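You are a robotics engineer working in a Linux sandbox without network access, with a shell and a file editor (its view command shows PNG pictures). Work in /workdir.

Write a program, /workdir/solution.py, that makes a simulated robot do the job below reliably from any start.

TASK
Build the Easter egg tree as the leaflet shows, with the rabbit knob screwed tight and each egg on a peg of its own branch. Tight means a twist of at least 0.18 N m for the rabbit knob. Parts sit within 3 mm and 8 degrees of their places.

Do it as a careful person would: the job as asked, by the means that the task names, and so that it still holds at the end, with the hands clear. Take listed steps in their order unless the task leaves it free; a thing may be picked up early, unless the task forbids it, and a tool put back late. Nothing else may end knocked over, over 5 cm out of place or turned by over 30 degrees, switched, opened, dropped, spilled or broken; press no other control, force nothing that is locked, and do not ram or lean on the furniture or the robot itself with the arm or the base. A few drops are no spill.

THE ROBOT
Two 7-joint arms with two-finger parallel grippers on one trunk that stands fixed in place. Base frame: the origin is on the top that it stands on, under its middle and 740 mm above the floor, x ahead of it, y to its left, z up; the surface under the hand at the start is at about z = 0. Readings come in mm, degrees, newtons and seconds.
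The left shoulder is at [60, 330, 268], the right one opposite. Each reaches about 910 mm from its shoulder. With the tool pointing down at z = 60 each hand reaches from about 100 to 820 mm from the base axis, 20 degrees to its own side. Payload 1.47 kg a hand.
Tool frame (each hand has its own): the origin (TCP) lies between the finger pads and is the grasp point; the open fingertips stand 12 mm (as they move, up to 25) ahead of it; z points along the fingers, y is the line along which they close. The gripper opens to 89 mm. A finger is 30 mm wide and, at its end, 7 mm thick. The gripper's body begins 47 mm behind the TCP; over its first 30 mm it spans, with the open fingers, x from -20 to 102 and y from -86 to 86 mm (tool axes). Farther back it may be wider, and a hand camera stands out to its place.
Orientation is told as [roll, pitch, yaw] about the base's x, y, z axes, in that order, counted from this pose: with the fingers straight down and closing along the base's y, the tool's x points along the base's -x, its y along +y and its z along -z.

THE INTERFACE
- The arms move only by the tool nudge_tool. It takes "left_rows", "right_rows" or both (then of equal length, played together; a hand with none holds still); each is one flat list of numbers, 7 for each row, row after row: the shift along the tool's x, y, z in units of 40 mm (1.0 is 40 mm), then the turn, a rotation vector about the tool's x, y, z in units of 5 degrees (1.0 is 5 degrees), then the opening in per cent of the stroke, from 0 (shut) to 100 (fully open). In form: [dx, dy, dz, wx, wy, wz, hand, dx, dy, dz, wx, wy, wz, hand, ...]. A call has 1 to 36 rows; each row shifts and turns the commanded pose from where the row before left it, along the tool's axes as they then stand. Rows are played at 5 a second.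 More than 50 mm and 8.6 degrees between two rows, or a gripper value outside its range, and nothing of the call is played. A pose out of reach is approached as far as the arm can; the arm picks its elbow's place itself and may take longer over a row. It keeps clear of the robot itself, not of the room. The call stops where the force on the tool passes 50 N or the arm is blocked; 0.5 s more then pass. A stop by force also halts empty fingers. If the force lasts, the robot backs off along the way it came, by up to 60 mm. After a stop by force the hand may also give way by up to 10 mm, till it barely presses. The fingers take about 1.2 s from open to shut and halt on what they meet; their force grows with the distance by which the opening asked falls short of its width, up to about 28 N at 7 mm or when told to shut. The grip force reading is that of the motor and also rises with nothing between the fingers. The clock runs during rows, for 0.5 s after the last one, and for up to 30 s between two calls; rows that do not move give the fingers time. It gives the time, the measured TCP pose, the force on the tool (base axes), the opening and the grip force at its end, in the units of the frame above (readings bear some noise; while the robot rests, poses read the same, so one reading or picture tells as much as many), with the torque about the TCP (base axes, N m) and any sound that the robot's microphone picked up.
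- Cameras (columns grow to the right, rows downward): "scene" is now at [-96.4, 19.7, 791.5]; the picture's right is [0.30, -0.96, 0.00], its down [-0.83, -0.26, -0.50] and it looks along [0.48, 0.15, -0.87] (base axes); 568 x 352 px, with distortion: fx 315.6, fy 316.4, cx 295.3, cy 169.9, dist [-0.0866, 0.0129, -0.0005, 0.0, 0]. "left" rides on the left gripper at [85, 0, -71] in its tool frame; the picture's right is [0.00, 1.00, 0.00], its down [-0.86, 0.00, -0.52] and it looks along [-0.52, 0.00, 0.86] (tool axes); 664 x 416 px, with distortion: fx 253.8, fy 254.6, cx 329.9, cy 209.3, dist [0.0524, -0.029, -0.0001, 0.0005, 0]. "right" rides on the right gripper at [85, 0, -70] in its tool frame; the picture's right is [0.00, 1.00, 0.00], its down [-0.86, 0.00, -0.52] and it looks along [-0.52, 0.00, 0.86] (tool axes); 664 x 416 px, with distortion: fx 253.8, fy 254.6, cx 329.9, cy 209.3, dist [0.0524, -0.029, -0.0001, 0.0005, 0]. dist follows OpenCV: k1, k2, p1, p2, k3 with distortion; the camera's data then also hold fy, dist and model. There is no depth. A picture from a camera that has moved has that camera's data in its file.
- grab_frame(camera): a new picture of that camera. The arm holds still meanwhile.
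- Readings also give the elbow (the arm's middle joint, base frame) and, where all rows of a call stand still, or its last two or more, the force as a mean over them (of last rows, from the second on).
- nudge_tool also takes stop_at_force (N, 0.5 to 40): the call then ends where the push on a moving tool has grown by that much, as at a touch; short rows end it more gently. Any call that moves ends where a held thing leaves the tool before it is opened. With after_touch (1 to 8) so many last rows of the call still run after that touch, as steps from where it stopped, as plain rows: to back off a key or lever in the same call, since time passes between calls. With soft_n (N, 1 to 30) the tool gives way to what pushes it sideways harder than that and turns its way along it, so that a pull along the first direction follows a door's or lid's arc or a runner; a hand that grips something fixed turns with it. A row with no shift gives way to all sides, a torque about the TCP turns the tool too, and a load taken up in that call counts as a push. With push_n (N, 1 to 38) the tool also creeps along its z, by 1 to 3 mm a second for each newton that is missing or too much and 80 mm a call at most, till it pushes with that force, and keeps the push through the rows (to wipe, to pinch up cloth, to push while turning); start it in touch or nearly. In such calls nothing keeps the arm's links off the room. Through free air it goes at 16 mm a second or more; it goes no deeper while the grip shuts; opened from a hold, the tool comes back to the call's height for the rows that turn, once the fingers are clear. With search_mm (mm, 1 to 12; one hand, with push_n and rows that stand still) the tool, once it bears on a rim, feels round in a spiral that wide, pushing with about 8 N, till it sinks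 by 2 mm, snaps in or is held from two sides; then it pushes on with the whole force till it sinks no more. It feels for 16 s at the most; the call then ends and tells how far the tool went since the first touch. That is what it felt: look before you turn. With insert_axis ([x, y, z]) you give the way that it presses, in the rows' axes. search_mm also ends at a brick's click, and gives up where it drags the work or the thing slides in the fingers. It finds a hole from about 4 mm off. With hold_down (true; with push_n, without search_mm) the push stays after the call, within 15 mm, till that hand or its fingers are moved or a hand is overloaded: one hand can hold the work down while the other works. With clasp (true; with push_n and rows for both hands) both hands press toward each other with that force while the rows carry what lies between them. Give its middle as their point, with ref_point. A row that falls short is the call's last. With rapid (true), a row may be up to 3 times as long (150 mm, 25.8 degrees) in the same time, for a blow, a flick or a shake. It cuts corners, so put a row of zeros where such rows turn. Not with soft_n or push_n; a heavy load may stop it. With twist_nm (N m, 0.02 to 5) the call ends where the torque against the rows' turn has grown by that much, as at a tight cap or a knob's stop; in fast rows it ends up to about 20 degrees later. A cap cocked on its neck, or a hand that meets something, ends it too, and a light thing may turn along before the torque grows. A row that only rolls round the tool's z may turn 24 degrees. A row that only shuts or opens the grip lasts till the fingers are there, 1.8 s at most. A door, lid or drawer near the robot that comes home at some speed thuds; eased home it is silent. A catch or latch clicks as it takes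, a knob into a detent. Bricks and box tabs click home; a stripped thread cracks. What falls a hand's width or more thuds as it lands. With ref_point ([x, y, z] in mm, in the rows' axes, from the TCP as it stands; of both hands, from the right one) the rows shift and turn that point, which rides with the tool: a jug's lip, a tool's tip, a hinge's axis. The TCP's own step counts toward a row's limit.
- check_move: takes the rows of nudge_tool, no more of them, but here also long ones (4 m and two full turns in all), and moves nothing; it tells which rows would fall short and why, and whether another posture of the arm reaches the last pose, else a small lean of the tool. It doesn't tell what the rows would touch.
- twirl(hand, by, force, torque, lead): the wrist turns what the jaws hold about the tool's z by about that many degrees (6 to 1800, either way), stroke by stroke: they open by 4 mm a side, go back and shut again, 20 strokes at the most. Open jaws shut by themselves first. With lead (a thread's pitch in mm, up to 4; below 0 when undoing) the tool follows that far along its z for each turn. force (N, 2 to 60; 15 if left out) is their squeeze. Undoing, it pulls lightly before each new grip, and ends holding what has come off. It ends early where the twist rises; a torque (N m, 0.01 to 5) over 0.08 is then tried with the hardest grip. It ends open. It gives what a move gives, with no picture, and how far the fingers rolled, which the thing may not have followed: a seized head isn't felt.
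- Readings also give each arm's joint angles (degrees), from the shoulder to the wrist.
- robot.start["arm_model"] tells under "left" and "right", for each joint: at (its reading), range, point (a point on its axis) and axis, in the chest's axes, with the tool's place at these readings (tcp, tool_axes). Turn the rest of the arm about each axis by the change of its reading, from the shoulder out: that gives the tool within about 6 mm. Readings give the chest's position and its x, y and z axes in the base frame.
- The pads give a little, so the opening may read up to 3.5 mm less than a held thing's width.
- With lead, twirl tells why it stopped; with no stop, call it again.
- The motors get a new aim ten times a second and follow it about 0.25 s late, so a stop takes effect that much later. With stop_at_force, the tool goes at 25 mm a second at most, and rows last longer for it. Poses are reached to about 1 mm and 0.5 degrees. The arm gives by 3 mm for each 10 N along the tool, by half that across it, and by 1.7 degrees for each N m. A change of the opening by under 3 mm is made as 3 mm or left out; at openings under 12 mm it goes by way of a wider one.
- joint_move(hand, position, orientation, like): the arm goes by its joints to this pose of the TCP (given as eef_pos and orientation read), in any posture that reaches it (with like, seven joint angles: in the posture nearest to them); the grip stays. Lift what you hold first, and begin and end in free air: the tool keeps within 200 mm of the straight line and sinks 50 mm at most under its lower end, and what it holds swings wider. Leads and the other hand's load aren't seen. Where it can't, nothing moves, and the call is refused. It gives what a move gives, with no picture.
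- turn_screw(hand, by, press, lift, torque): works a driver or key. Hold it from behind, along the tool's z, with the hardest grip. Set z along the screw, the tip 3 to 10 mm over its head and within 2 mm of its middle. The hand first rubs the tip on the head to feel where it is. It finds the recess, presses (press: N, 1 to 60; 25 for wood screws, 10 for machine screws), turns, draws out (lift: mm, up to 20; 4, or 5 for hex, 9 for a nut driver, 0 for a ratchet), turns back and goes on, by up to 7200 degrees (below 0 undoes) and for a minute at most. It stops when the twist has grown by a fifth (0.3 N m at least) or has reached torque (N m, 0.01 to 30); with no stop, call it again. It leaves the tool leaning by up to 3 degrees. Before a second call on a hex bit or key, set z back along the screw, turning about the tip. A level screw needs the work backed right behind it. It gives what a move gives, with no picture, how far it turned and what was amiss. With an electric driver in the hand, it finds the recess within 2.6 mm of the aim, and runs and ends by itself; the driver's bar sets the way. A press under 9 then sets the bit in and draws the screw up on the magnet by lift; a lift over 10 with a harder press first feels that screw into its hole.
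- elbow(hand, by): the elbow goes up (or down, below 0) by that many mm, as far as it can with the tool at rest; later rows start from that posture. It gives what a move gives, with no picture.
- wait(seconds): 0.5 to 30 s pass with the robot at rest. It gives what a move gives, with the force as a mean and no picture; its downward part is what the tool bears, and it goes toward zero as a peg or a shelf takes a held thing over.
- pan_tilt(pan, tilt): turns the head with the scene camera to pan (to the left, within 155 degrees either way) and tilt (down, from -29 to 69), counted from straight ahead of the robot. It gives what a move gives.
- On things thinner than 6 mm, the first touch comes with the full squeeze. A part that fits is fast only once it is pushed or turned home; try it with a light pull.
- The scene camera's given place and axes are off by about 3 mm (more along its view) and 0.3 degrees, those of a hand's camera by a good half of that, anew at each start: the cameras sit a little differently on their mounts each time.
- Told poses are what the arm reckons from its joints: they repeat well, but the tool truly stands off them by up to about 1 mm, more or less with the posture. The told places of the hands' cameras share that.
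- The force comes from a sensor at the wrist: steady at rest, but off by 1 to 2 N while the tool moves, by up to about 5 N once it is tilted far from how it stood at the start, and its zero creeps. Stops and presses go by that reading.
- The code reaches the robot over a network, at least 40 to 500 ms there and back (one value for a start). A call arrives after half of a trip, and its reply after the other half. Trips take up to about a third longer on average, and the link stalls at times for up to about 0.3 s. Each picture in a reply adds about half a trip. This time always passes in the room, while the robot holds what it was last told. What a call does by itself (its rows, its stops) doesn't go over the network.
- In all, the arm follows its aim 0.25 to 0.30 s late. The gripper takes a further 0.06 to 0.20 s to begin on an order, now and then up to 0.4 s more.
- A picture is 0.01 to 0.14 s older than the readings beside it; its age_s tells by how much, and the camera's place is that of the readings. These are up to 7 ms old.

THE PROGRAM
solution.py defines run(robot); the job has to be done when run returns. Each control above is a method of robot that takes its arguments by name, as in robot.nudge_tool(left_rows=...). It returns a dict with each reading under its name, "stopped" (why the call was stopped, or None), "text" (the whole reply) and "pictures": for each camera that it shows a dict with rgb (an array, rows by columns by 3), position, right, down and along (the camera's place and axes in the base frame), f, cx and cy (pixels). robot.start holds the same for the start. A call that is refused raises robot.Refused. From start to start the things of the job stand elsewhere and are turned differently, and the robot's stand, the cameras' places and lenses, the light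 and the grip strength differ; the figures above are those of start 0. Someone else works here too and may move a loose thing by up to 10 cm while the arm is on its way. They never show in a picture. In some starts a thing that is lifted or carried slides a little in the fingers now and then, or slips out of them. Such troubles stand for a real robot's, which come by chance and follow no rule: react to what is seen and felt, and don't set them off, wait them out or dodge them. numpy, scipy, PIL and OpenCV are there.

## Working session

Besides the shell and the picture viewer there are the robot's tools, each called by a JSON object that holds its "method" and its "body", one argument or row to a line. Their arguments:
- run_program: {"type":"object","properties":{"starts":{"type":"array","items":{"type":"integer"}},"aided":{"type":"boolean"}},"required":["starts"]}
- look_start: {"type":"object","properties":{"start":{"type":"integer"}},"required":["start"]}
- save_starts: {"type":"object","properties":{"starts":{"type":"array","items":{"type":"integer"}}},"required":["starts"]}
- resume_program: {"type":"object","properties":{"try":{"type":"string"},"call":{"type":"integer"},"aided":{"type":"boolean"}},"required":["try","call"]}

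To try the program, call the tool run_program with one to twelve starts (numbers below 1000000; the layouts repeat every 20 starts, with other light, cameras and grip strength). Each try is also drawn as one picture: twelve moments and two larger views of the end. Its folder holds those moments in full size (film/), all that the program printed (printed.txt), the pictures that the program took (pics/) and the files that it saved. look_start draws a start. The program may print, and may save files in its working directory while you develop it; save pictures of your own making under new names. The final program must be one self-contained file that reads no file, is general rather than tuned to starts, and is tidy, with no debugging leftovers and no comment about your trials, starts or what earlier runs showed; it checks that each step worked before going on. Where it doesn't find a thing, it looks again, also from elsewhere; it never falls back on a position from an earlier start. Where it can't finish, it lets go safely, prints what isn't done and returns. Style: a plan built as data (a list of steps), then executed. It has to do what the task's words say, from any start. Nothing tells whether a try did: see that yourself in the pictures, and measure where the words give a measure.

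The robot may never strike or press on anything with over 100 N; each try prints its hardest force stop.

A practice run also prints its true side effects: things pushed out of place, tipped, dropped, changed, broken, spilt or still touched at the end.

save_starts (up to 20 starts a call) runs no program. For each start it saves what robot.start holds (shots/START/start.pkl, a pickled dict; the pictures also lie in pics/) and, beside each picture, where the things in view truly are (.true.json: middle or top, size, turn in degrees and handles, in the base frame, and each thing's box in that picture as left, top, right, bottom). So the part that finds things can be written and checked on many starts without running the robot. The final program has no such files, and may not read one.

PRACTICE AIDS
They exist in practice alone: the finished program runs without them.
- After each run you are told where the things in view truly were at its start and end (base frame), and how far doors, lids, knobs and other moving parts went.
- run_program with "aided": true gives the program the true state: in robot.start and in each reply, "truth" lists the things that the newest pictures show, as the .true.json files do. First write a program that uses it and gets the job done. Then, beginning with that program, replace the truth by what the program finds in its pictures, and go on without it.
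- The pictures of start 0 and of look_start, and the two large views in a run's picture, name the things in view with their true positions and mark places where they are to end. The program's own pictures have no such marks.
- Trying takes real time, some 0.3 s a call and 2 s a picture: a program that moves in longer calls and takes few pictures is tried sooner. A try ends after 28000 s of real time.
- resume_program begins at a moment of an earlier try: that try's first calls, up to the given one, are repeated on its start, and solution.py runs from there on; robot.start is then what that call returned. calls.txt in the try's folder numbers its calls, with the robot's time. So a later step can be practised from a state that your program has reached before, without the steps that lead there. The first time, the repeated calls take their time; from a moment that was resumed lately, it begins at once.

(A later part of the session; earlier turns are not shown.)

```bash
cd /workdir/dev && cat p7_robot.py p8_plan.py
```

```text
# ---------------------------------------------------------------- driving an arm

FINGER_ROOM = 15.0
EMPTY_GRIP = 18.0


class Trouble(Exception):
    """Something went wrong that calls for a new look and another attempt."""


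def nearest_on(path, T):
    """The pose on a path that lies nearest to T."""
    poses = [pose(a[:3, 3] + share * (b[:3, 3] - a[:3, 3]), turn(share * turn_between(a, b)) @ a[:3, :3])
             for a, b in itertools.pairwise(path) for share in np.linspace(0, 1, 9)]
    return min(poses, key=lambda P: separation(P, T))


class Hand:
    """One arm with its gripper and camera.

    `tool` is the measured pose and `aim` the commanded one; `load` is the held part, posed in the tool's frame.
    """

    def __init__(self, robot, side):
        start = robot.start
        self.robot, self.side = robot, side
        self.chain = Chain(start["arm_model"][side], pose(start["chest position"], np.array(start["chest axes"]).T))
        self.read(start)
        self.aim, self.grip, self.load = self.tool, FULL_OPENING, None
        view = View(start["pictures"][side])
        self.mount = inverse(self.tool) @ view.told
        self.correction = calibrate(view, self.tool, self.opening)

    def read(self, reply):
        value = {name: reply[f"{self.side}_{name}"]
                 for name in ("eef_pos", "orientation", "joint angles", "gripper_width", "force")}
        axes = Rotation.from_euler("xyz", value["orientation"], degrees=True).as_matrix() @ DOWN
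        self.tool = pose(value["eef_pos"], axes)
        self.joints, self.opening = np.array(value["joint angles"]), value["gripper_width"]
        self.force = np.array(value["force"])

    def call(self, name, **arguments):
        try:
            reply = getattr(self.robot, name)(**arguments)
        except self.robot.Refused as refusal:
            raise Trouble(f"{name} was refused: {refusal}") from None
        self.read(reply)
        return reply

    def rows(self, path):
        rows = []
        for a, b in itertools.pairwise([self.aim, *path]):
            step = inverse(a) @ b
            rows.append([*step[:3, 3] / 40, *turn_between(np.eye(4), step) / 5, 100 * self.grip / FULL_OPENING])
        return np.array(rows)

    def play(self, path, **options):
        """Plays a path; gives the reason if it was stopped."""
        for k in range(0, len(path), 36):
            part = path[k:k + 36]
            reply = self.call("nudge_tool", **{self.side + "_rows": self.rows(part).ravel().tolist()}, **options)
            if reply["stopped"]:
                self.aim = nearest_on([self.aim, *part], self.tool)
                return reply["stopped"]
            self.aim = part[-1]
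        return None

    def travel(self, path):
        """Plays a path through free air and comes to rest at its end."""
        stopped = self.play([*path, path[-1]])
        self.check_load()
        if stopped or separation(self.tool, path[-1]) > 6:
            self.aim = self.tool
            raise Trouble(f"the {self.side} hand did not arrive: {stopped or 'out of reach'}")

    def go(self, *waypoints, stride=36.0):
        self.travel(self.chain.path([self.aim, *waypoints], stride))

    def lift(self, height):
        self.go(shifted(self.aim, height * Z), stride=20)

    def feel(self, legs, force):
        """Moves gently along (pose, stride) legs, making up for the arm's lag; tells whether it touched something."""
        path = [self.aim]
        for goal, stride in legs:
            trimmed = pose(goal[:3, 3] + (self.aim[:3, 3] - self.tool[:3, 3]) * (1, 1, 0),
                           turn(turn_between(self.tool, self.aim)) @ goal[:3, :3])
            path += self.chain.path([path[-1], trimmed], stride)
        stopped = self.play(path[1:], stop_at_force=force)
        self.check_load()
        return stopped is not None

    def swing(self, goal, posture):
        """Takes the empty hand by its joints to a pose high above everything."""
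        orientation = Rotation.from_matrix(goal[:3, :3] @ DOWN).as_euler("xyz", degrees=True)
        self.call("joint_move", hand=self.side, position=goal[:3, 3].tolist(), orientation=orientation.tolist(),
                  like=posture.tolist())
        self.aim = self.tool
        if separation(self.tool, goal) > 10:
            raise Trouble(f"the {self.side} arm did not swing round")

        self.grip = opening
        self.play([self.aim, self.aim])

    def twirl(self, degrees, torque):
        """One stroke of the wrist on a screw with a pitch of 1 mm; tells whether the twist rose to the torque."""
        reply = self.call("twirl", hand=self.side, by=degrees, force=20, torque=torque, lead=1.0)
        self.aim = self.tool
        return "rose to the torque" in reply["text"]

    def twist(self, degrees, torque, push):
        """Turns what lies between the fingers slowly, pressing down on it; tells whether the twist rose to the torque."""
        opening = self.grip
        self.set_grip(0)
        stopped = self.play([self.aim @ spun(max(turned, 0)) for turned in range(-4, degrees, 4)],
                            push_n=push, twist_nm=torque)
        self.aim = self.tool
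        self.set_grip(opening)
        return "torque" in (stopped or "")

    def check_load(self):
        if self.load and self.opening < EMPTY_GRIP:
            part = self.let_go()
            raise Trouble(f"the {part.kind} slipped out of the {self.side} hand")

    def let_go(self):
        """Opens the fingers a little, and gives the part where it was held."""
        part, self.load = Thing(self.load.kind, self.tool @ self.load.pose, 300), None
        self.set_grip(part.shape.width + FINGER_ROOM)
        return part

    def holding_at(self, target):
        """The nearest tool pose that puts the load at the target."""
        part = self.tool @ self.load.pose
        axis = np.cross(part[:3, 2], target[:3, 2])
        axes = turn(unit(axis) * angle(part[:3, 2], target[:3, 2])) @ part[:3, :3]
        if self.load.shape.spins is not ALL_ROUND:
            axes = min((target[:3, :3], (target @ spun(180))[:3, :3]), key=lambda R: angle(R[:, 0], part[:3, 0]))
        return pose(target[:3, 3], axes) @ inverse(self.load.pose)

    def boxes(self):
        return [*hand_boxes(self.opening), *(self.load.boxes if self.load else ())]

    def screens(self, own_camera):
        """Boxes round the arm, where they may hide things from a camera."""
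        links = np.r_[self.chain.column_balls()[1::2], self.chain.resting_balls(self.joints)[:-2]] - (0, 0, 0, 17)
        hand = [*finger_boxes(self.opening, 1.0), *BODY_BOXES, *([] if own_camera else CAMERA_BOXES)]
        return [box(b[:3] - 0.8 * b[3], b[:3] + 0.8 * b[3]) for b in links] + moved_boxes(self.tool, hand)


# ---------------------------------------------------------------- choosing grasps and ways

Grasp = namedtuple("Grasp", "pose cost")
Approach = namedtuple("Approach", "cost tool roll")
Move = namedtuple("Move", "cost hand thing grasp pick place rise aside gate posture", defaults=(None, None))

SAFE_HEIGHT = 360.0
SET_DOWN_RISE, HOVER = 60.0, 22.0
ROOMY, CRAMPED = 24.0, 7.0
HANDY = (290.0, 540.0)
SWIVELS = (0, 40, -40)
PARKINGS = (60, 135, 100)
SIDE_STEPS = [np.zeros(3), *(apply(spun(direction), (far, 0, far / 3)) for far in (30, 80) for direction in range(0, 360, 45))]
TREE_ROOM, SITE_ROOM = 200.0, 80.0
# Where the hand is while it sets an egg on one of the outermost pegs, in the foot's frame.
OVER_PEGS = np.array([(115, 0, 136), (-115, 0, 136), (0, 94, 184), (0, -94, 184)])


def grasp(shape, height, bite, lean=0.0, offset=0.0, cost=0.0):
    """A grasp in the part's frame, with the fingertips `bite` past a point at that height and offset."""
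    return Grasp(tool_pose((offset, 0, height), 0, lean) @ pose((0, 0, bite - fingertip(shape.width))), cost)


def fitting_grasps(kind):
    """The grasps by which a part can be put on the tree, the best first."""
    shape = SHAPES[kind]
    if shape.family == "branch":
        offsets = [x for x in (0, 20, 42, 58, 76, 88) if x < BRANCH_LENGTHS[kind] / 2 - 18]
        return [grasp(shape, 7, 4.5, offset=x, cost=x / 30) for x in offsets]
    if shape.family == "bead":
        return [grasp(shape, 18, 9), grasp(shape, 21, 8, 41, cost=2)]
    if shape.family == "egg":
        return [grasp(shape, 20, 8, lean, cost=abs(lean) / 8) for lean in (0, 10, -12, 20, -25, 30, 38, -38)]
    return [grasp(shape, 13, 8)]


def handling_grasps(thing, stand_up):
    """The grasps by which a part can be moved on the table, or stood up if it lies on its side."""
    shape = thing.shape
    if shape.family == "branch":
        offsets = [x for x in (0, 25, -25, 50, -50, 80, -80) if abs(x) < BRANCH_LENGTHS[thing.kind] / 2 - 18]
        return [grasp(shape, 7 + abs(lean) / 6, 4.5 - abs(lean) / 15, lean, x, abs(x) / 30 + abs(lean) / 8)
                for x in offsets for lean in (0, -25, 25)]
    if thing.upright:
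        return [grasp(shape, max(shape.middle, 17), 6, lean, cost=abs(lean) / 10) for lean in (0, -15, 15, -30, 30, -45, -58)]
    if stand_up:
        return [grasp(shape, max(shape.middle, 18), 3, lean, cost=cost)
                for lean, cost in ((-55, 0), (-60, 0.5), (35, 1), (-65, 1.5), (30, 2))]
    return [grasp(shape, shape.middle + along, 6, lean, cost=abs(abs(lean) - 90) / 10 + abs(along) / 4)
            for lean in (90, -90, 70, -70, 110, -110, 45, -135) for along in ((0,) if shape.family == "egg" else (0, 12, -9))]


def crowding(gaps):
    """The cost of the gaps between the hand's boxes and other things."""
    return np.inf if gaps.min() < 2 else float((np.maximum(14 - gaps, 0) ** 2).sum() / 60)


def rising(T, rise, stride=14):
    return [shifted(T, Z * h) for h in np.linspace(0, rise, 2 + int(rise / stride))]


def pick_rise(thing, tool):
    """How far above its grasp the hand waits, so that the fingertips are well over the part."""
    top = (thing.balls[:, 2] + thing.balls[:, 3]).max()
    return max(top, 36) + 36 - apply(tool, (0, 0, fingertip(thing.shape.width)))[2]


def varied(moves):
    """The moves in their order, leaving out those whose pick or place has come up twice already."""
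    uses = Counter()
    for move in moves:
        ends = [id(move.pick), id(move.place)]
        if max(uses[end] for end in ends) < 2:
            uses.update(ends)
            yield move


def blind_spots(tool, middle, rise, boxes):
    """How many of two spots are hidden from a waiting hand's camera: one at a part's place, one `rise` above it."""
    eye = apply(tool, CAMERA_PLACE) + rise * Z
    toward = unit((eye - middle) * (1, 1, 0))
    return crosses(middle + np.array([12 * toward - 6 * Z, 20 * toward + (rise - 6) * Z]), eye, boxes).sum()


@functools.cache
def parking(chain, aside):
    """The pose and the posture in which an arm waits, turned outward by that angle."""
    park = chain.from_polar(430, aside * np.sign(chain.shoulder[1]), SAFE_HEIGHT + 30, 0, 0)
    return park, chain.plain([park])[0][0]


class Planner:
    """Finds out which hand can take a part where, and by which way.

    The idle arm waits turned `aside`; `failed` moves count against their like.
    """

    def __init__(self, table, hands):
        self.table, self.hands = table, hands
        self.aside, self.failed = PARKINGS[0], []

    def obstacles(self, hand=None, but=None):
        """All that is in the way of a hand; with no hand given, only what stands still."""
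        balls = [thing.balls for thing in self.table.things(but)] + [h.chain.column_balls() for h in self.hands]
        if hand:
            other = next(h for h in self.hands if h is not hand)
            park, posture = parking(other.chain, self.aside)
            balls += [other.chain.resting_balls(posture), moved_balls(park, HAND_BALLS)]
        return Obstacles(balls, [*self.table.fixtures, *MAST_BOXES, box((-200, -45, 390), (-10, 45, 850))])

    def doubt(self, hand, tool):
        return sum(3 for move in self.failed for T in (move.pick, move.place) if move.hand is hand
                   and np.linalg.norm(T[:3, 3] - tool[:3, 3]) < 15 and np.linalg.norm(turn_between(T, tool)) < 25)

    def approaches(self, thing, poses, hold, rise=None):
        """For each hand, the tool poses by which it can come straight down on a part at one of these poses."""
        shape, still, screens = thing.shape, self.obstacles(but=thing), self.table.boxes(but=thing)
        boxes, tools, waiting, costs = hand_boxes(shape.width + FINGER_ROOM), [], [], []
        for T, spin in itertools.product(poses, shape.spins):
            tool, middle = T @ spun(spin) @ hold, apply(T, (0, 0, shape.middle))
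            if abs(tool[2, 1]) < 0.1 and tool[2, 2] < -0.35:
                height = rise or pick_rise(thing, tool)
                cost = crowding(still.gaps(rising(tool, height), boxes))
                if cost < np.inf:
                    tools.append(tool)
                    waiting.append(shifted(tool, height * Z))
                    costs.append(cost + 3 * blind_spots(tool, middle, height, screens)
                                 + np.linalg.norm(middle - thing.middle) / 400)
        result = {hand: [] for hand in self.hands}
        for hand in self.hands if tools else ():
            strain = self.strain(hand, [*tools, *waiting], self.obstacles(hand, thing)).reshape(2, -1).max(0)
            result[hand] = sorted((Approach(costs[k] + strain[k] + self.doubt(hand, tools[k]), tools[k],
                                            hand.chain.polar(tools[k])[3])
                                   for k in np.flatnonzero(strain < np.inf)), key=lambda a: a.cost)
        return result

    @staticmethod
    def strain(hand, tools, obstacles):
        """For each tool pose, the cost of the arm's coming near its stops or near other things."""
        least = np.full(len(tools), np.inf)
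        for swivel in SWIVELS:
            todo = np.flatnonzero(least > 3)
            if todo.size:
                postures, reached = hand.chain.plain(np.array(tools)[todo], swivel)
                slack, gap = hand.chain.slack(postures), obstacles.arm_gap(hand.chain, postures)
                cost = (np.maximum(25 - slack, 0) + np.maximum(25 - gap, 0)) / 8 + np.abs(postures[:, 6]) / 400
                cost[~reached | (slack < 0) | (gap < 0)] = np.inf
                least[todo] = np.minimum(least[todo], cost + abs(swivel) / 30)
        return least

    @staticmethod
    def way_out(T, boxes, obstacles):
        """The pose beside T from which the hand has the most room to go straight up, that room, and if it will do."""
        enough = min(ROOMY, obstacles.gaps([T], boxes).min())
        best, most = T, -np.inf
        for step in SIDE_STEPS:
            column = [shifted(T, step / 2), *rising(shifted(T, step), max(SAFE_HEIGHT - 30 - T[2, 3], 0), 22)]
            room = min(enough, obstacles.gaps(column, boxes).min())
            if room > most + 2:
                best, most = column[1], room
                if most > enough - 2:
                    break
        return best, most, most > np.clip(enough - 2, 1, CRAMPED)

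    def paths(self, hand, start, goal, boxes, obstacles, choosy=False):
        """Clear paths between two poses: the lowest, the lowest at a handy distance from the shoulder, a high one."""
        chain = hand.chain
        ends, rooms, will_do = zip(*(self.way_out(T, boxes, obstacles) for T in (start, goal)))
        if choosy and not all(will_do):
            return
        levels = range(int(min(start[2, 3], goal[2, 3])), 420, 45)
        for span, heights in (((0, 1000), levels), (HANDY, levels), (HANDY, [SAFE_HEIGHT])):
            for level in heights:
                over = [chain.from_polar(np.clip(distance, *span), azimuth, max(height, level), roll, lean)
                        for distance, azimuth, height, roll, lean in map(chain.polar, ends)]
                waypoints = [start, ends[0], *over, ends[1], goal]
                if obstacles.gaps(chain.path(waypoints, 18), boxes).min() >= min(rooms) - 4:
                    yield chain.path(waypoints, 36 if min(rooms) > 15 else 24)
                    break

    @staticmethod
    def route(hand, joints, paths, obstacles):
        """The first of the paths that the arm can follow with its links clear, and its last posture; or None."""
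        for path in paths:
            postures = hand.chain.follow(joints, path)
            if postures is not None and obstacles.arm_gap(hand.chain, postures).min() > 0:
                return path, postures[-1]
        return None

    def way(self, hand, goal):
        """A path on which a hand can take its load from where it is to a pose, or None."""
        around = self.obstacles(hand)
        found = self.route(hand, hand.joints, self.paths(hand, hand.aim, goal, hand.boxes(), around), around)
        return found and found[0]

    def gate(self, hand, T):
        """A roomy pose high over T, or more toward the front, from which the hand comes down to it."""
        distance, azimuth, _, roll, _ = hand.chain.polar(T)
        around, boxes = self.obstacles(hand), hand_boxes(FULL_OPENING)
        for share in (1, 0.9, 0.8, 0.7, 0.6):
            gate = hand.chain.from_polar(np.clip(distance, *HANDY), share * azimuth, SAFE_HEIGHT, roll, 0)
            if around.gaps([gate], boxes).min() > 25:
                break
        return gate

    def rehearse(self, move):
        """Goes through a whole move in thought; gives it with the posture to begin in, or None."""
        hand, chain, shape = move.hand, move.hand.chain, move.thing.shape
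        around = self.obstacles(hand, move.thing)
        over_pick = shifted(move.pick, Z * pick_rise(move.thing, move.pick))
        over_place = shifted(move.place, Z * move.rise)
        loaded = [*hand_boxes(shape.width), *moved_boxes(inverse(move.grasp), shape.boxes)]
        gate = self.gate(hand, over_pick)
        legs = [self.paths(hand, gate, over_pick, hand_boxes(shape.width + FINGER_ROOM), self.obstacles(hand), True),
                [chain.path([over_pick, move.pick, over_pick])],
                self.paths(hand, over_pick, over_place, loaded, around, True),
                [chain.path([over_place, move.place, over_place])]]
        for swivel, *attempt in zip(SWIVELS, *(itertools.tee(leg, len(SWIVELS)) for leg in legs)):
            (posture,), (reached,) = chain.plain([gate], swivel)
            way = reached and (None, posture)
            for paths in attempt:
                way = way and self.route(hand, way[1], paths, around)
            if way:
                return move._replace(gate=gate, posture=posture)
        return None

    def best_move(self, thing, grasps, targets, rise):
        """The easiest move that takes a part to one of the target poses, coming down on it from `rise` above."""
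        best, before = None, self.aside
        spots = np.array([T[:2, 3] for T in (thing.pose, *targets[:1])])
        by_a_shoulder = cdist(spots, [hand.chain.shoulder[:2] for hand in self.hands]).min() < 270
        for self.aside in PARKINGS if by_a_shoulder else PARKINGS[:1]:
            best = self.better_move(best, thing, grasps, targets, rise)
        self.aside = before
        return best

    def better_move(self, best, thing, grasps, targets, rise):
        """A move that is easier than the best so far, or else that one."""
        for hold in sorted(grasps, key=lambda g: g.cost):
            if best and best.cost < hold.cost + np.linalg.norm(best.place[:3, 3] - thing.middle) / 400 + 1.5:
                break
            picks = self.approaches(thing, [thing.pose], hold.pose)
            places = self.approaches(thing, targets if any(picks.values()) else [], hold.pose, rise)
            for hand in sorted(self.hands, key=lambda h: sum(a.cost for a in picks[h][:1] + places[h][:1])):
                moves = [Move(hold.cost + a.cost + b.cost + abs(a.roll - b.roll) / 200, hand, thing, hold.pose,
                              a.tool, b.tool, rise, self.aside) for a in picks[hand] for b in places[hand]]
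                moves = sorted((m for m in moves if not best or m.cost < best.cost - 0.3), key=lambda m: m.cost)
                best = next(filter(None, map(self.rehearse, itertools.islice(varied(moves), 8))), best)
        return best

    def free_spots(self, thing):
        """Roomy places on the table, the handiest first."""
        grid = np.array([(x, y, 0.0) for x in range(130, 520, 25) for y in range(-560, 561, 25)])
        around = self.obstacles(but=thing)
        room = np.minimum((cdist(grid[:, :2], around.balls[:, :2]) - around.balls[:, 3]).min(1),
                          np.minimum(box_gaps(grid + 20 * Z, around.boxes).min(0), self.table.inset(grid) - 40))
        room[np.linalg.norm(grid - self.table.foot.pose[:3, 3], axis=1) < TREE_ROOM] = 0
        reach = np.array([np.linalg.norm(grid[:, :2] - hand.chain.shoulder[:2], axis=1) for hand in self.hands])
        merit = (np.minimum(room, 110) - np.maximum(np.abs(reach - 420) - 150, 0).sum(0) / 5
                 - np.linalg.norm(grid - thing.middle, axis=1) / 25)
        spots = []
        for k in np.argsort(-merit):
            if room[k] > 35 and all(np.linalg.norm(grid[k] - spot) > 70 for spot in spots):
                spots.append(grid[k])
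        return spots[:8]

    def resting_poses(self, thing, upright):
        """Poses in which a part could be set down on the table."""
        shape, around = thing.shape, self.obstacles(but=thing)
        if upright:
            turns = range(0, 180, 20) if shape.family == "branch" else (0,)
            poses = [spun(degrees, spot) for spot in self.free_spots(thing) for degrees in turns]
        else:
            poses = [lying(shape, spot, degrees) for spot in self.free_spots(thing) for degrees in range(0, 360, 30)]
        return [T for T in poses if around.gaps([shifted(T, 12 * Z)], shape.boxes).min() > 12]

    def way_down(self, hand):
        """A tool pose, with a clear way to it, in which the hand's load rests on the table; or None."""
        part = Thing(hand.load.kind, hand.tool @ hand.load.pose)
        for upright in (True, False) if part.shape.spins is ALL_ROUND else (True,):
            places = self.approaches(part, self.resting_poses(part, upright), inverse(hand.load.pose), SET_DOWN_RISE)[hand]
            roll = hand.chain.polar(hand.tool)[3]
            for place in sorted(places, key=lambda a: a.cost + abs(a.roll - roll) / 100)[:10]:
                if self.way(hand, shifted(place.tool, SET_DOWN_RISE * Z)):
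                    return place.tool
        return None

    def shift_move(self, thing, target=None, rise=None, depth=2):
        """A move on the table that stands a part up if it can; with a target, one after which the part can get there."""
        for stand_up in (True,) if thing.upright else (True, False)[:depth]:
            poses = self.resting_poses(thing, stand_up)
            for _ in range(4):
                move = self.best_move(thing, handling_grasps(thing, stand_up), poses, SET_DOWN_RISE)
                if move is None:
                    break
                if target is None or self.leads_on(move, target, rise):
                    return move
                poses = [T for T in poses if flat_distance(T, move.place @ inverse(move.grasp)) > 5]
        return None

    def leads_on(self, move, target, rise):
        thing, before = move.thing, move.thing.pose
        thing.pose = move.place @ inverse(move.grasp)
        onward = (self.best_move(thing, fitting_grasps(thing.kind), [target], rise) if thing.upright
                  else self.shift_move(thing, target, rise, 1))
        thing.pose = before
        return onward is not None

    def hemmed_in(self, thing, place):
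        """Whether a part lies so near the tree that it cannot be taken from there to its place with ease."""
        if np.linalg.norm((thing.middle - self.table.foot.middle)[:2]) > TREE_ROOM - 20:
            return False
        move = thing.upright and self.best_move(thing, fitting_grasps(thing.kind), [self.table.target(place)],
                                                tip_height(place) + HOVER)
        return not move or move.cost > 9

    def in_the_way(self, places):
        """The loose parts that will be hemmed in by the tree when their turn comes."""
        later = copy.copy(self.table)
        later.built = dict(later.built)
        for k, place in enumerate(places):
            later.loose = [thing for thing in later.loose if any(thing.kind == p.kind for p in places[k:])]
            yield from (thing for thing in later.loose
                        if thing.kind == place.kind and Planner(later, self.hands).hemmed_in(thing, place))
            later.add(place)

    def site_room(self, T):
        """The room for the hand over the outermost pegs, were the foot at this pose."""
        spots, columns = apply(T, OVER_PEGS), np.concatenate([hand.chain.column_balls() for hand in self.hands])
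        return min((cdist(spots, columns[:, :3]) - columns[:, 3]).min(),
                   box_gaps(spots, [*self.table.fixtures, *MAST_BOXES]).min())

    def foot_move(self):
        """A short move that takes the foot away from a cramped site; None if there is no need or no way."""
        foot = self.table.foot
        if self.site_room(foot.pose) > SITE_ROOM:
            return None
        around = self.obstacles(but=foot)
        steps = itertools.product((0, 12, -12, 24, -24), (20, 42), range(0, 360, 30))
        ways = ([shifted(foot.pose @ spun(share * degrees), apply(spun(direction), (share * far, 0, 12)))
                 for share in (0.5, 1)] for degrees, far, direction in steps)
        sites = [shifted(way[-1], -12 * Z) for way in ways if around.gaps(way, foot.shape.boxes).min() > 8]
        site = max([foot.pose, *sites], key=self.site_room)
        return self.best_move(foot, [grasp(foot.shape, POST_TOP - 16, 10)], [site], HOVER)
```

```bash
cd /workdir/dev && cat p90_cell.py
```

```text
# ---------------------------------------------------------------- looking at parts and carrying them

# Where the hands' cameras look from, as (distance, azimuth, roll) about the shoulder, outward counted positive.
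VIEWPOINTS = ((330, 0, 0), (330, -45, 0), (330, 40, 0), (280, -70, 60), (500, 0, 150), (540, -25, 0), (480, 35, 90),
              (560, -40, -70))


def slides(load):
    """Poses to which a held part may have slid between the fingers, the nearest first."""
    steps = itertools.product((0, 3.5, -3.5, 7, -7, 11, -11), (0, 4, -4, 8, 12), (0, 3, -3, 7, -7, 12, -12))
    for x, z, tilt in sorted(steps, key=np.linalg.norm):
        yield pose((x, 0, z), turn((0, tilt, 0))) @ load.pose


class Workplace:
    """The two hands, what they know of the table, and the handling of single parts."""

    def __init__(self, robot):
        self.robot = robot
        self.hands = [Hand(robot, side) for side in ("left", "right")]
        self.tones = {}
        self.table = self.planner = self.move = None

    def view(self, picture, hand=None):
        view = View(picture, hand.correction if hand else np.eye(4))
        view.screens = [*MAST_BOXES, *(b for h in self.hands for b in h.screens(own_camera=h is hand))]
        if hand not in self.tones:
            self.tones[hand] = table_tone(view)
        view.table_tone = self.tones[hand]
        return view

    def look(self, hand=None):
        """A new view from a hand's camera, or from the head's."""
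        camera = hand.side if hand else "scene"
        return self.view(self.robot.grab_frame(camera=camera)["pictures"][camera], hand)

    def find_table(self):
        """Finds the leaflet, which tells where the table is, and the parts that show without moving an arm."""
        pictures = self.robot.start["pictures"]
        views = [self.view(pictures["scene"]), *(self.view(pictures[hand.side], hand) for hand in self.hands)]
        for pan in (0, 25, -25, 0):
            leaflet = find_leaflet(views)
            if leaflet is not None:
                self.table = Table(leaflet)
                self.planner = Planner(self.table, self.hands)
                for view in views:
                    self.table.observe(view)
                return
            self.robot.pan_tilt(pan=pan, tilt=45)
            views.append(self.look())
        raise Trouble("the leaflet is not in sight")

    def overview(self):
        """The head's view with both arms out of the way."""
        self.planner.aside = PARKINGS[0]
        for hand in self.hands:
            self.park(hand)
        self.robot.pan_tilt(pan=0, tilt=62)
        return self.look()

    def viewpoints(self, variation):
        """The views of the hands' cameras from one place after another."""
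        for (distance, azimuth, roll), hand in itertools.product(VIEWPOINTS, self.hands):
            outward = np.sign(hand.chain.shoulder[1])
            spot = hand.chain.from_polar(distance, outward * (azimuth + variation), SAFE_HEIGHT, outward * roll, 0)
            self.swing_to(hand, spot, hand.chain.plain([spot])[0][0])
            yield self.look(hand)

    def refined(self, thing, view, point, sigma, spins):
        """The pose of a level part of the tree, measured most exactly at one point of it; None if it is not there."""
        boxes = [*self.table.boxes(but=thing), *(b for h in self.hands if h.load for b in moved_boxes(h.tool, h.load.boxes))]
        found = best_fit(fit(view, thing.pose @ spun(spin), thing.shape, sigma, boxes, reach)
                         for spin in spins for reach in (2.5, 10, 20))
        if found is None:
            return None
        level = spun(heading(found.pose[:3, 0]), thing.pose[:3, 3])
        return shifted(level, (apply(found.pose, point) - apply(level, point)) * (1, 1, 0))

    def measure_tree(self, view):
        found = self.refined(self.table.foot, view, (0, 0, POST_TOP), (5, 5, 0.7, 0.2, 0.2, 4), (0, 8, -8, 16, -16))
        if found is None:
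            raise Trouble("the foot is not where it was seen")
        self.table.move_tree(Thing("foot", found))

    def measure_place(self, place, view):
        """Measures the tree, and the branch that a place is on, which has some play on the post."""
        self.measure_tree(view)
        if place.on:
            branch, peg = self.table.carrier(place), (place.end * peg_reach(place.on), 0, PEG_TOP)
            found = self.refined(branch, view, peg, (1.5, 1.5, 0.7, 0.5, 0.5, 2), (0, 2, -2, 4, -4))
            if found is not None:
                branch.pose = found

    def measure_load(self, hand, view):
        """Finds out how the part sits between the fingers; tells whether it could."""
        tool = view.told @ inverse(hand.mount)
        own, boxes = view.seen_from(tool), moved_boxes(inverse(tool), self.table.boxes())
        fits = (fit(own, T, hand.load.shape, (3, 0.5, 1.5, 0.5, 1.5, 0.5), boxes) for T in slides(hand.load))
        found = best_fit((f._replace(support=f.support - 0.012 * separation(f.pose, hand.load.pose)) for f in fits), 0.42)
        if found:
            hand.load.pose = found.pose
        return found is not None

    def drive(self, hand, goal):
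        """Takes a hand and its load to a pose by a clear way."""
        path = self.planner.way(hand, goal)
        if path is None:
            raise Trouble(f"there is no clear way for the {hand.side} hand")
        hand.travel(path)

    def withdraw(self, hand):
        """Draws a hand straight up till it is clear of everything."""
        for _ in range(8):
            if self.planner.obstacles(hand).gaps(rising(hand.tool, 30), hand.boxes()).min() > 15:
                return
            hand.lift(30)

    def rise(self, hand):
        """Takes a hand up to where it can swing round freely."""
        if hand.tool[2, 3] < SAFE_HEIGHT - 55:
            path = self.planner.way(hand, self.planner.gate(hand, hand.tool))
            if path:
                hand.travel(path)
            else:
                hand.lift(SAFE_HEIGHT - 50 - hand.tool[2, 3])

    def park(self, hand):
        park, posture = parking(hand.chain, self.planner.aside)
        if np.abs(hand.joints - posture).max() > 5:
            self.rise(hand)
            hand.swing(park, posture)

    def swing_to(self, hand, gate, posture):
        for other in self.hands:
            if other is not hand:
                self.park(other)
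        self.rise(hand)
        hand.swing(gate, posture)

    def approach(self, move):
        """Brings the open hand over the part of a move; gives its height above the grasp."""
        self.move, self.planner.aside, rise = move, move.aside, pick_rise(move.thing, move.pick)
        self.swing_to(move.hand, move.gate, move.posture)
        move.hand.grip = FULL_OPENING
        self.drive(move.hand, shifted(move.pick, rise * Z))
        return rise

    def close_in(self, hand, part, tool, rise):
        """Lowers the fingers to both sides of a part."""
        hand.grip = part.shape.width + FINGER_ROOM
        if self.planner.obstacles(hand, part).gaps(rising(tool, rise), hand_boxes(hand.grip)).min() < 1:
            raise Trouble(f"there is no room to take the {part.kind}")
        hand.go(shifted(tool, rise * Z), shifted(tool, (rise - 20) * Z), stride=12)
        if hand.feel([(tool, 5), (tool, 5)], 5):
            raise Trouble(f"the hand touched something beside the {part.kind}")

    def pick(self, move):
        """Goes to the part, looks at it closely and lifts it."""
        hand, thing = move.hand, move.thing
        rise = self.approach(move)
        shown = self.table.observe(self.look(hand), thing.middle, 220)
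        part = next((t for t in shown if t.kind == thing.kind and np.linalg.norm(t.middle - thing.middle) < 18), None)
        if part is None:
            self.table.forget(thing)
            raise Trouble(f"the {thing.kind} is not where it was seen")
        tool = min((part.pose @ spun(spin) @ move.grasp for spin in part.shape.spins),
                   key=lambda T: np.linalg.norm(turn_between(T, move.pick)))
        if np.linalg.norm(turn_between(tool, move.pick)) > 20:
            raise Trouble(f"the {thing.kind} lies otherwise than it seemed")
        self.close_in(hand, part, tool, rise)
        hand.set_grip(0)
        if abs(hand.opening - part.shape.width + 1.5) > 4.5:
            hand.set_grip(part.shape.width + FINGER_ROOM)
            raise Trouble(f"the fingers did not close on the {thing.kind}")
        self.table.loose.remove(part)
        hand.load = Thing(part.kind, inverse(hand.tool) @ tool @ inverse(move.grasp))
        hand.load.pose[1, 3] = 0
        hand.lift(rise)

    def set_down(self, hand, place):
        """Sets the load down on the table, with the tool near a pose."""
        target = place @ hand.load.pose
        self.drive(hand, shifted(place, SET_DOWN_RISE * Z))
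        known = self.measure_load(hand, self.look(hand))
        seat = hand.holding_at(target)
        hand.go(shifted(seat, (20 if known else 45) * Z), stride=15)
        hand.feel([(shifted(seat, 5 * Z), 4 if known else 2), (shifted(seat, -2 * Z), 1.2)], 2.5)
        part = hand.let_go()
        part.pose = target
        self.table.loose.append(part)
        hand.lift(SET_DOWN_RISE + 15)

    def shift(self, move):
        self.pick(move)
        self.set_down(move.hand, move.place)

    def shift_foot(self, move):
        """Takes the foot by its post and sets it down a little way off."""
        hand, foot, rise = move.hand, move.thing, self.approach(move)
        self.measure_tree(self.look(hand))
        tool, place = (min((T @ spun(spin) @ move.grasp for spin in foot.shape.spins), key=lambda P: separation(P, move.pick))
                       for T in (foot.pose, move.place @ inverse(move.grasp)))
        self.close_in(hand, foot, tool, rise)
        hand.set_grip(0)
        try:
            hand.go(shifted(tool, 8 * Z), shifted(place, 8 * Z), stride=4)
            hand.feel([(shifted(place, -2 * Z), 1.2)], 5)
        finally:
            self.table.move_tree(Thing("foot", spun(heading(hand.tool[:3, 1]) - 90, hand.tool[:3, 3] * (1, 1, 0))))
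            hand.set_grip(foot.shape.width + FINGER_ROOM)
        hand.lift(rise)
        self.measure_tree(self.look(hand))

    def set_aside(self, hand):
        place = self.planner.way_down(hand)
        if place is None:
            raise Trouble(f"there is no place to set the {hand.load.kind} down")
        self.set_down(hand, place)

    def lower(self, hand):
        """Takes the load straight down till it touches something, and lets go."""
        hand.feel([(shifted(hand.aim, -hand.aim[2, 3] * Z), 2.5)], 3)
        self.table.loose.append(hand.let_go())

    def fetch(self, kind, target, rise):
        """Gets a part into a hand and `rise` above a target pose, first moving it on the table if need be."""
        for _ in range(4):
            parts = [thing for thing in self.table.loose if thing.kind == kind]
            if not parts:
                raise Trouble(f"no {kind} is in sight")
            moves = [self.planner.best_move(t, fitting_grasps(kind), [target], rise) for t in parts if t.upright]
            move = min(filter(None, moves), key=lambda m: m.cost, default=None)
            if move:
                self.pick(move)
                self.drive(move.hand, shifted(move.place, rise * Z))
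                return move.hand
            shifts = itertools.chain((self.planner.shift_move(t, target, rise) for t in parts),
                                     map(self.planner.shift_move, [*self.table.neighbours(parts), *parts]))
            move = next(filter(None, shifts), None)
            if move is None:
                break
            self.shift(move)
        raise Trouble(f"no hand can take the {kind} to its place")
```

```bash
cd /workdir/dev && cat p91_job.py
```

```text
# ---------------------------------------------------------------- the job

# A step that is not `needed` is left out if it does not succeed.
Step = namedtuple("Step", "action place needed", defaults=(None, True))

PLAN = [
    Step("survey"),
    Step("site_foot", needed=False),
    Step("make_room", needed=False),
    Step("thread", Place("longest branch", 40)),
    Step("thread", Place("bead", 54)),
    Step("thread", Place("long branch", 88, turn=90)),
    Step("thread", Place("bead", 102)),
    Step("thread", Place("short branch", 136)),
    Step("thread", Place("bead", 150)),
    Step("thread", Place("shortest branch", 184, turn=90)),
    Step("screw_on", Place("rabbit knob", BRANCH_THICKNESS, on="shortest branch")),
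    *(Step("peg", Place(colour + " egg", BRANCH_THICKNESS, on=branch, end=end))
      for colour, branch in zip(EGG_COLOURS, BRANCH_LENGTHS) for end in (1, -1)),
    Step("inspect"),
]

MOST_SETBACKS, MOST_SHIFTS = 8, 6
SEATED = 7.0
SIDESTEPS = ((1.5, 0), (-1.5, 0), (0, 1.5), (0, -1.5), (3, 0), (-3, 0))
# The knob is wound on till it is snug, and then tightened under a push that keeps the foot from turning along.
SNUG, TIGHT, STEADYING_PUSH = 0.07, 0.27, 7
STROKE, MOST_STROKES, THREAD_LENGTH = 140, 22, 4 * 360


def describe(step):
    return " ".join([step.action.replace("_", " "), *([step.place.kind] if step.place else [])])


class Builder(Workplace):
    """Carries out a plan; each action is the method of that name."""

    def __init__(self, robot, plan):
        super().__init__(robot)
        self.plan, self.done = plan, set()
        self.surveys = self.wound = 0

    def open_places(self):
        return [step.place for step in self.plan if step.place and step.place not in self.table.built]

    def missing(self):
        """Whether a part that is still needed has not been found."""
        lacking = Counter(place.kind for place in self.open_places()) - Counter(thing.kind for thing in self.table.loose)
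        return bool(lacking) or self.table.foot is None

    def in_place(self, place, view):
        """How well a view shows a part at its place, as a Sighting."""
        part = self.table.built.get(place) or Thing(place.kind, self.table.target(place))
        boxes = self.table.boxes(but=part)
        found = best_fit(fit(view, shifted(part.pose, height * Z), part.shape, (0.8, 0.8, 3, 0.5, 0.5, 2), boxes)
                         for height in (0, 3, 6)) or Fit(part.pose, 0.0, 0)
        return Sighting(Thing(part.kind, found.pose), found.support, *colour_match(view, found.pose, part.shape, boxes))

    def confirm(self, place, view):
        """Takes a part off the list of built ones if a view shows its place empty."""
        seen = self.in_place(place, view)
        if seen.share > 0.4 and seen.colour < 0.2 and (place.end or not seen.support):
            del self.table.built[place]
            self.done = {step for step in self.done if step.place != place}
            raise Trouble(f"the {place.kind} is not at its place")

    def line_up(self, hand, place):
        """Measures the held part and its place from one picture; gives the tool's pose with the part seated."""
        view = self.look(hand)
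        self.measure_place(place, view)
        if not self.measure_load(hand, view):
            raise Trouble(f"the {place.kind} cannot be made out between the fingers")
        seat = hand.holding_at(self.table.target(place))
        boxes = hand_boxes(hand.load.shape.width + FINGER_ROOM)
        if self.planner.obstacles(hand).gaps(rising(seat, tip_height(place)), boxes).min() < -1:
            raise Trouble(f"the {place.kind} has slid too far between the fingers")
        return seat

    def slide_down(self, hand, seat, mouth, force):
        """Lowers the part, slowly at the mouth of its hole, stepping aside where it catches; tells whether it got home."""
        legs = [(mouth + 3, 3), (max(mouth - 9, 4), 1.2), (4, 5), (-0.5, 1.1)]
        sidesteps, goal = iter(SIDESTEPS), seat
        for _ in range(len(SIDESTEPS) + 1):
            free, height = hand.force, hand.tool[2, 3] - seat[2, 3]
            hand.feel([(shifted(goal, h * Z), stride) for h, stride in legs if h < height], force)
            height, push = hand.tool[2, 3] - seat[2, 3], (hand.force - free) * (1, 1, 0)
            if height < SEATED:
                return True
            if np.linalg.norm(push) > 0.8:
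                aside = (hand.tool - seat)[:3, 3] * (1, 1, 0) + unit(push) * min(1.2, np.linalg.norm(push))
            else:
                aside = apply(spun(facing_of(seat)), (*next(sidesteps, (0, 0)), 0))
            goal = shifted(seat, aside)
            hand.go(shifted(hand.aim, 3 * Z), shifted(goal, (height + 4) * Z), stride=3)
        return False

    def bring_home(self, place, mouth, forces):
        """Fetches a part, lowers it onto its post or peg and lets go; gives the hand and where it held the part."""
        tip = tip_height(place)
        hand = self.fetch(place.kind, self.table.target(place), tip + HOVER)
        for _ in range(2):
            seat = self.line_up(hand, place)
            hand.go(shifted(seat, (tip + HOVER - 4) * Z), stride=8)
            hand.feel([(shifted(seat, (tip + 5) * Z), 4)] * 2, 4)
            lever = flat_distance(seat, self.table.target(place))
            if self.slide_down(hand, seat, mouth, float(np.clip(300 / max(lever, 1), *forces))):
                self.table.add(place)
                return hand, hand.let_go().pose
            hand.go(shifted(seat, (tip + HOVER) * Z), stride=15)
        raise Trouble(f"the {place.kind} does not go down to its place")

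    def leave(self, hand, place):
        """Draws the open hand up and checks that the part stays."""
        hand.lift(tip_height(place) + HOVER + 15)
        self.confirm(place, self.look(hand))

    def put_on(self, place, mouth, forces):
        if place not in self.table.built:
            self.leave(self.bring_home(place, mouth, forces)[0], place)

    def return_to(self, place):
        """Lowers a hand round a part that stands on the tree; gives the hand and the part's pose."""
        part = self.table.built[place]
        move = self.planner.best_move(part, fitting_grasps(part.kind), [part.pose], HOVER)
        if move is None:
            raise Trouble(f"no hand can reach the {part.kind}")
        rise = self.approach(move)
        view = self.look(move.hand)
        self.measure_place(place, view)
        part.pose = self.table.target(place)
        self.confirm(place, view)
        offset = part.pose[:3, 3] - (move.pick @ inverse(move.grasp))[:3, 3]
        self.close_in(move.hand, part, shifted(move.pick, offset + 3 * Z), rise)
        return move.hand, part.pose

    def wind(self, hand, axis, height):
        """Turns the knob stroke by stroke, with the wrist in the middle of its range; tells whether it became tight."""
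        ready = hand.chain.from_polar(*hand.chain.polar(axis)[:2], height, STROKE / 2, 0)
        for _ in range(MOST_STROKES):
            hand.go(ready)
            self.wound += STROKE
            if hand.twirl(STROKE, SNUG):
                hand.go(ready)
                if hand.twist(STROKE, TIGHT, STEADYING_PUSH):
                    return True
        return False

    # ---- the actions

    def survey(self, _=None):
        """Looks from one place after another until all parts are found."""
        if self.table is None:
            self.find_table()
        self.table.observe(self.overview())
        views, self.surveys = self.viewpoints((0, 12, -12)[self.surveys % 3]), self.surveys + 1
        while self.missing() and (view := next(views, None)):
            self.table.observe(view)
        if self.missing():
            self.table.ghosts.clear()
        if self.table.foot is None:
            raise Trouble("the foot is not in sight")

    def site_foot(self, _):
        move = self.planner.foot_move()
        if move:
            self.shift_foot(move)

    def make_room(self, _):
        for _ in range(MOST_SHIFTS):
            move = next(filter(None, map(self.planner.shift_move, self.planner.in_the_way(self.open_places()))), None)
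            if move is None:
                return
            self.shift(move)

    def thread(self, place):
        self.put_on(place, POST_TOP - place.height, (4, 7))

    def peg(self, place):
        self.put_on(place, tip_height(place), (3, 3))

    def screw_on(self, place):
        if place in self.table.built:
            hand, axis = self.return_to(place)
        else:
            (hand, axis), self.wound = self.bring_home(place, tip_height(place), (3, 3)), 0
        tight = self.wind(hand, axis, (self.table.target(place) @ fitting_grasps(place.kind)[0].pose)[2, 3] + 3)
        self.leave(hand, place)
        if not tight or self.wound < THREAD_LENGTH:
            raise Trouble(f"the {place.kind} does not go tight on its seat")

    def inspect(self, _):
        view = self.overview()
        for place in [place for place in self.table.built if place.end]:
            self.confirm(place, view)

    # ---- getting through the plan

    def recover(self, step):
        """Gets the hand free and empty after a setback, and looks at everything anew."""
        if self.move:
            hand, place = self.move.hand, step.place
            self.withdraw(hand)
            view = self.look(hand)
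            if place and place not in self.table.built and not hand.load:
                seen = self.in_place(place, view)
                if seen.share > 0.4 and seen.support > 0.6 and seen.contrast > 0.4:
                    self.table.add(place)
            self.table.observe(view)
            if hand.load:
                self.set_aside(hand)
            self.planner.failed.append(self.move)
            self.move = None
        self.survey()

    def carry_out(self):
        """Takes the steps in their order, each again after a setback; gives those that are not done."""
        setbacks, upset = Counter(), False
        while (to_do := [step for step in self.plan if step not in self.done]) and setbacks[to_do[0]] <= MOST_SETBACKS:
            step = to_do[0]
            try:
                if upset:
                    self.recover(step)
                else:
                    if step.needed or setbacks[step] < MOST_SETBACKS / 2:
                        getattr(self, step.action)(step.place)
                        print("Done:", describe(step))
                    self.done.add(step)
                    self.move = None
                upset = False
            except Trouble as trouble:
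                print(f"Setback in step '{describe(step)}': {trouble}")
                setbacks[step] += 1
                upset = True
        return to_do

    def stand_back(self):
        """Sets down what is still held, straight down if there is no better way, and takes the hands away."""
        for hand, action in itertools.product(self.hands if self.table else (), ("set_aside", "lower", "park")):
            try:
                if action == "park" or hand.load:
                    self.withdraw(hand)
                    getattr(self, action)(hand)
            except Trouble as trouble:
                print("While standing back:", trouble)


def run(robot):
    builder = Builder(robot, PLAN)
    not_done = builder.carry_out()
    if not_done:
        builder.stand_back()
        print("Not done:", "; ".join(describe(step) for step in not_done))
```

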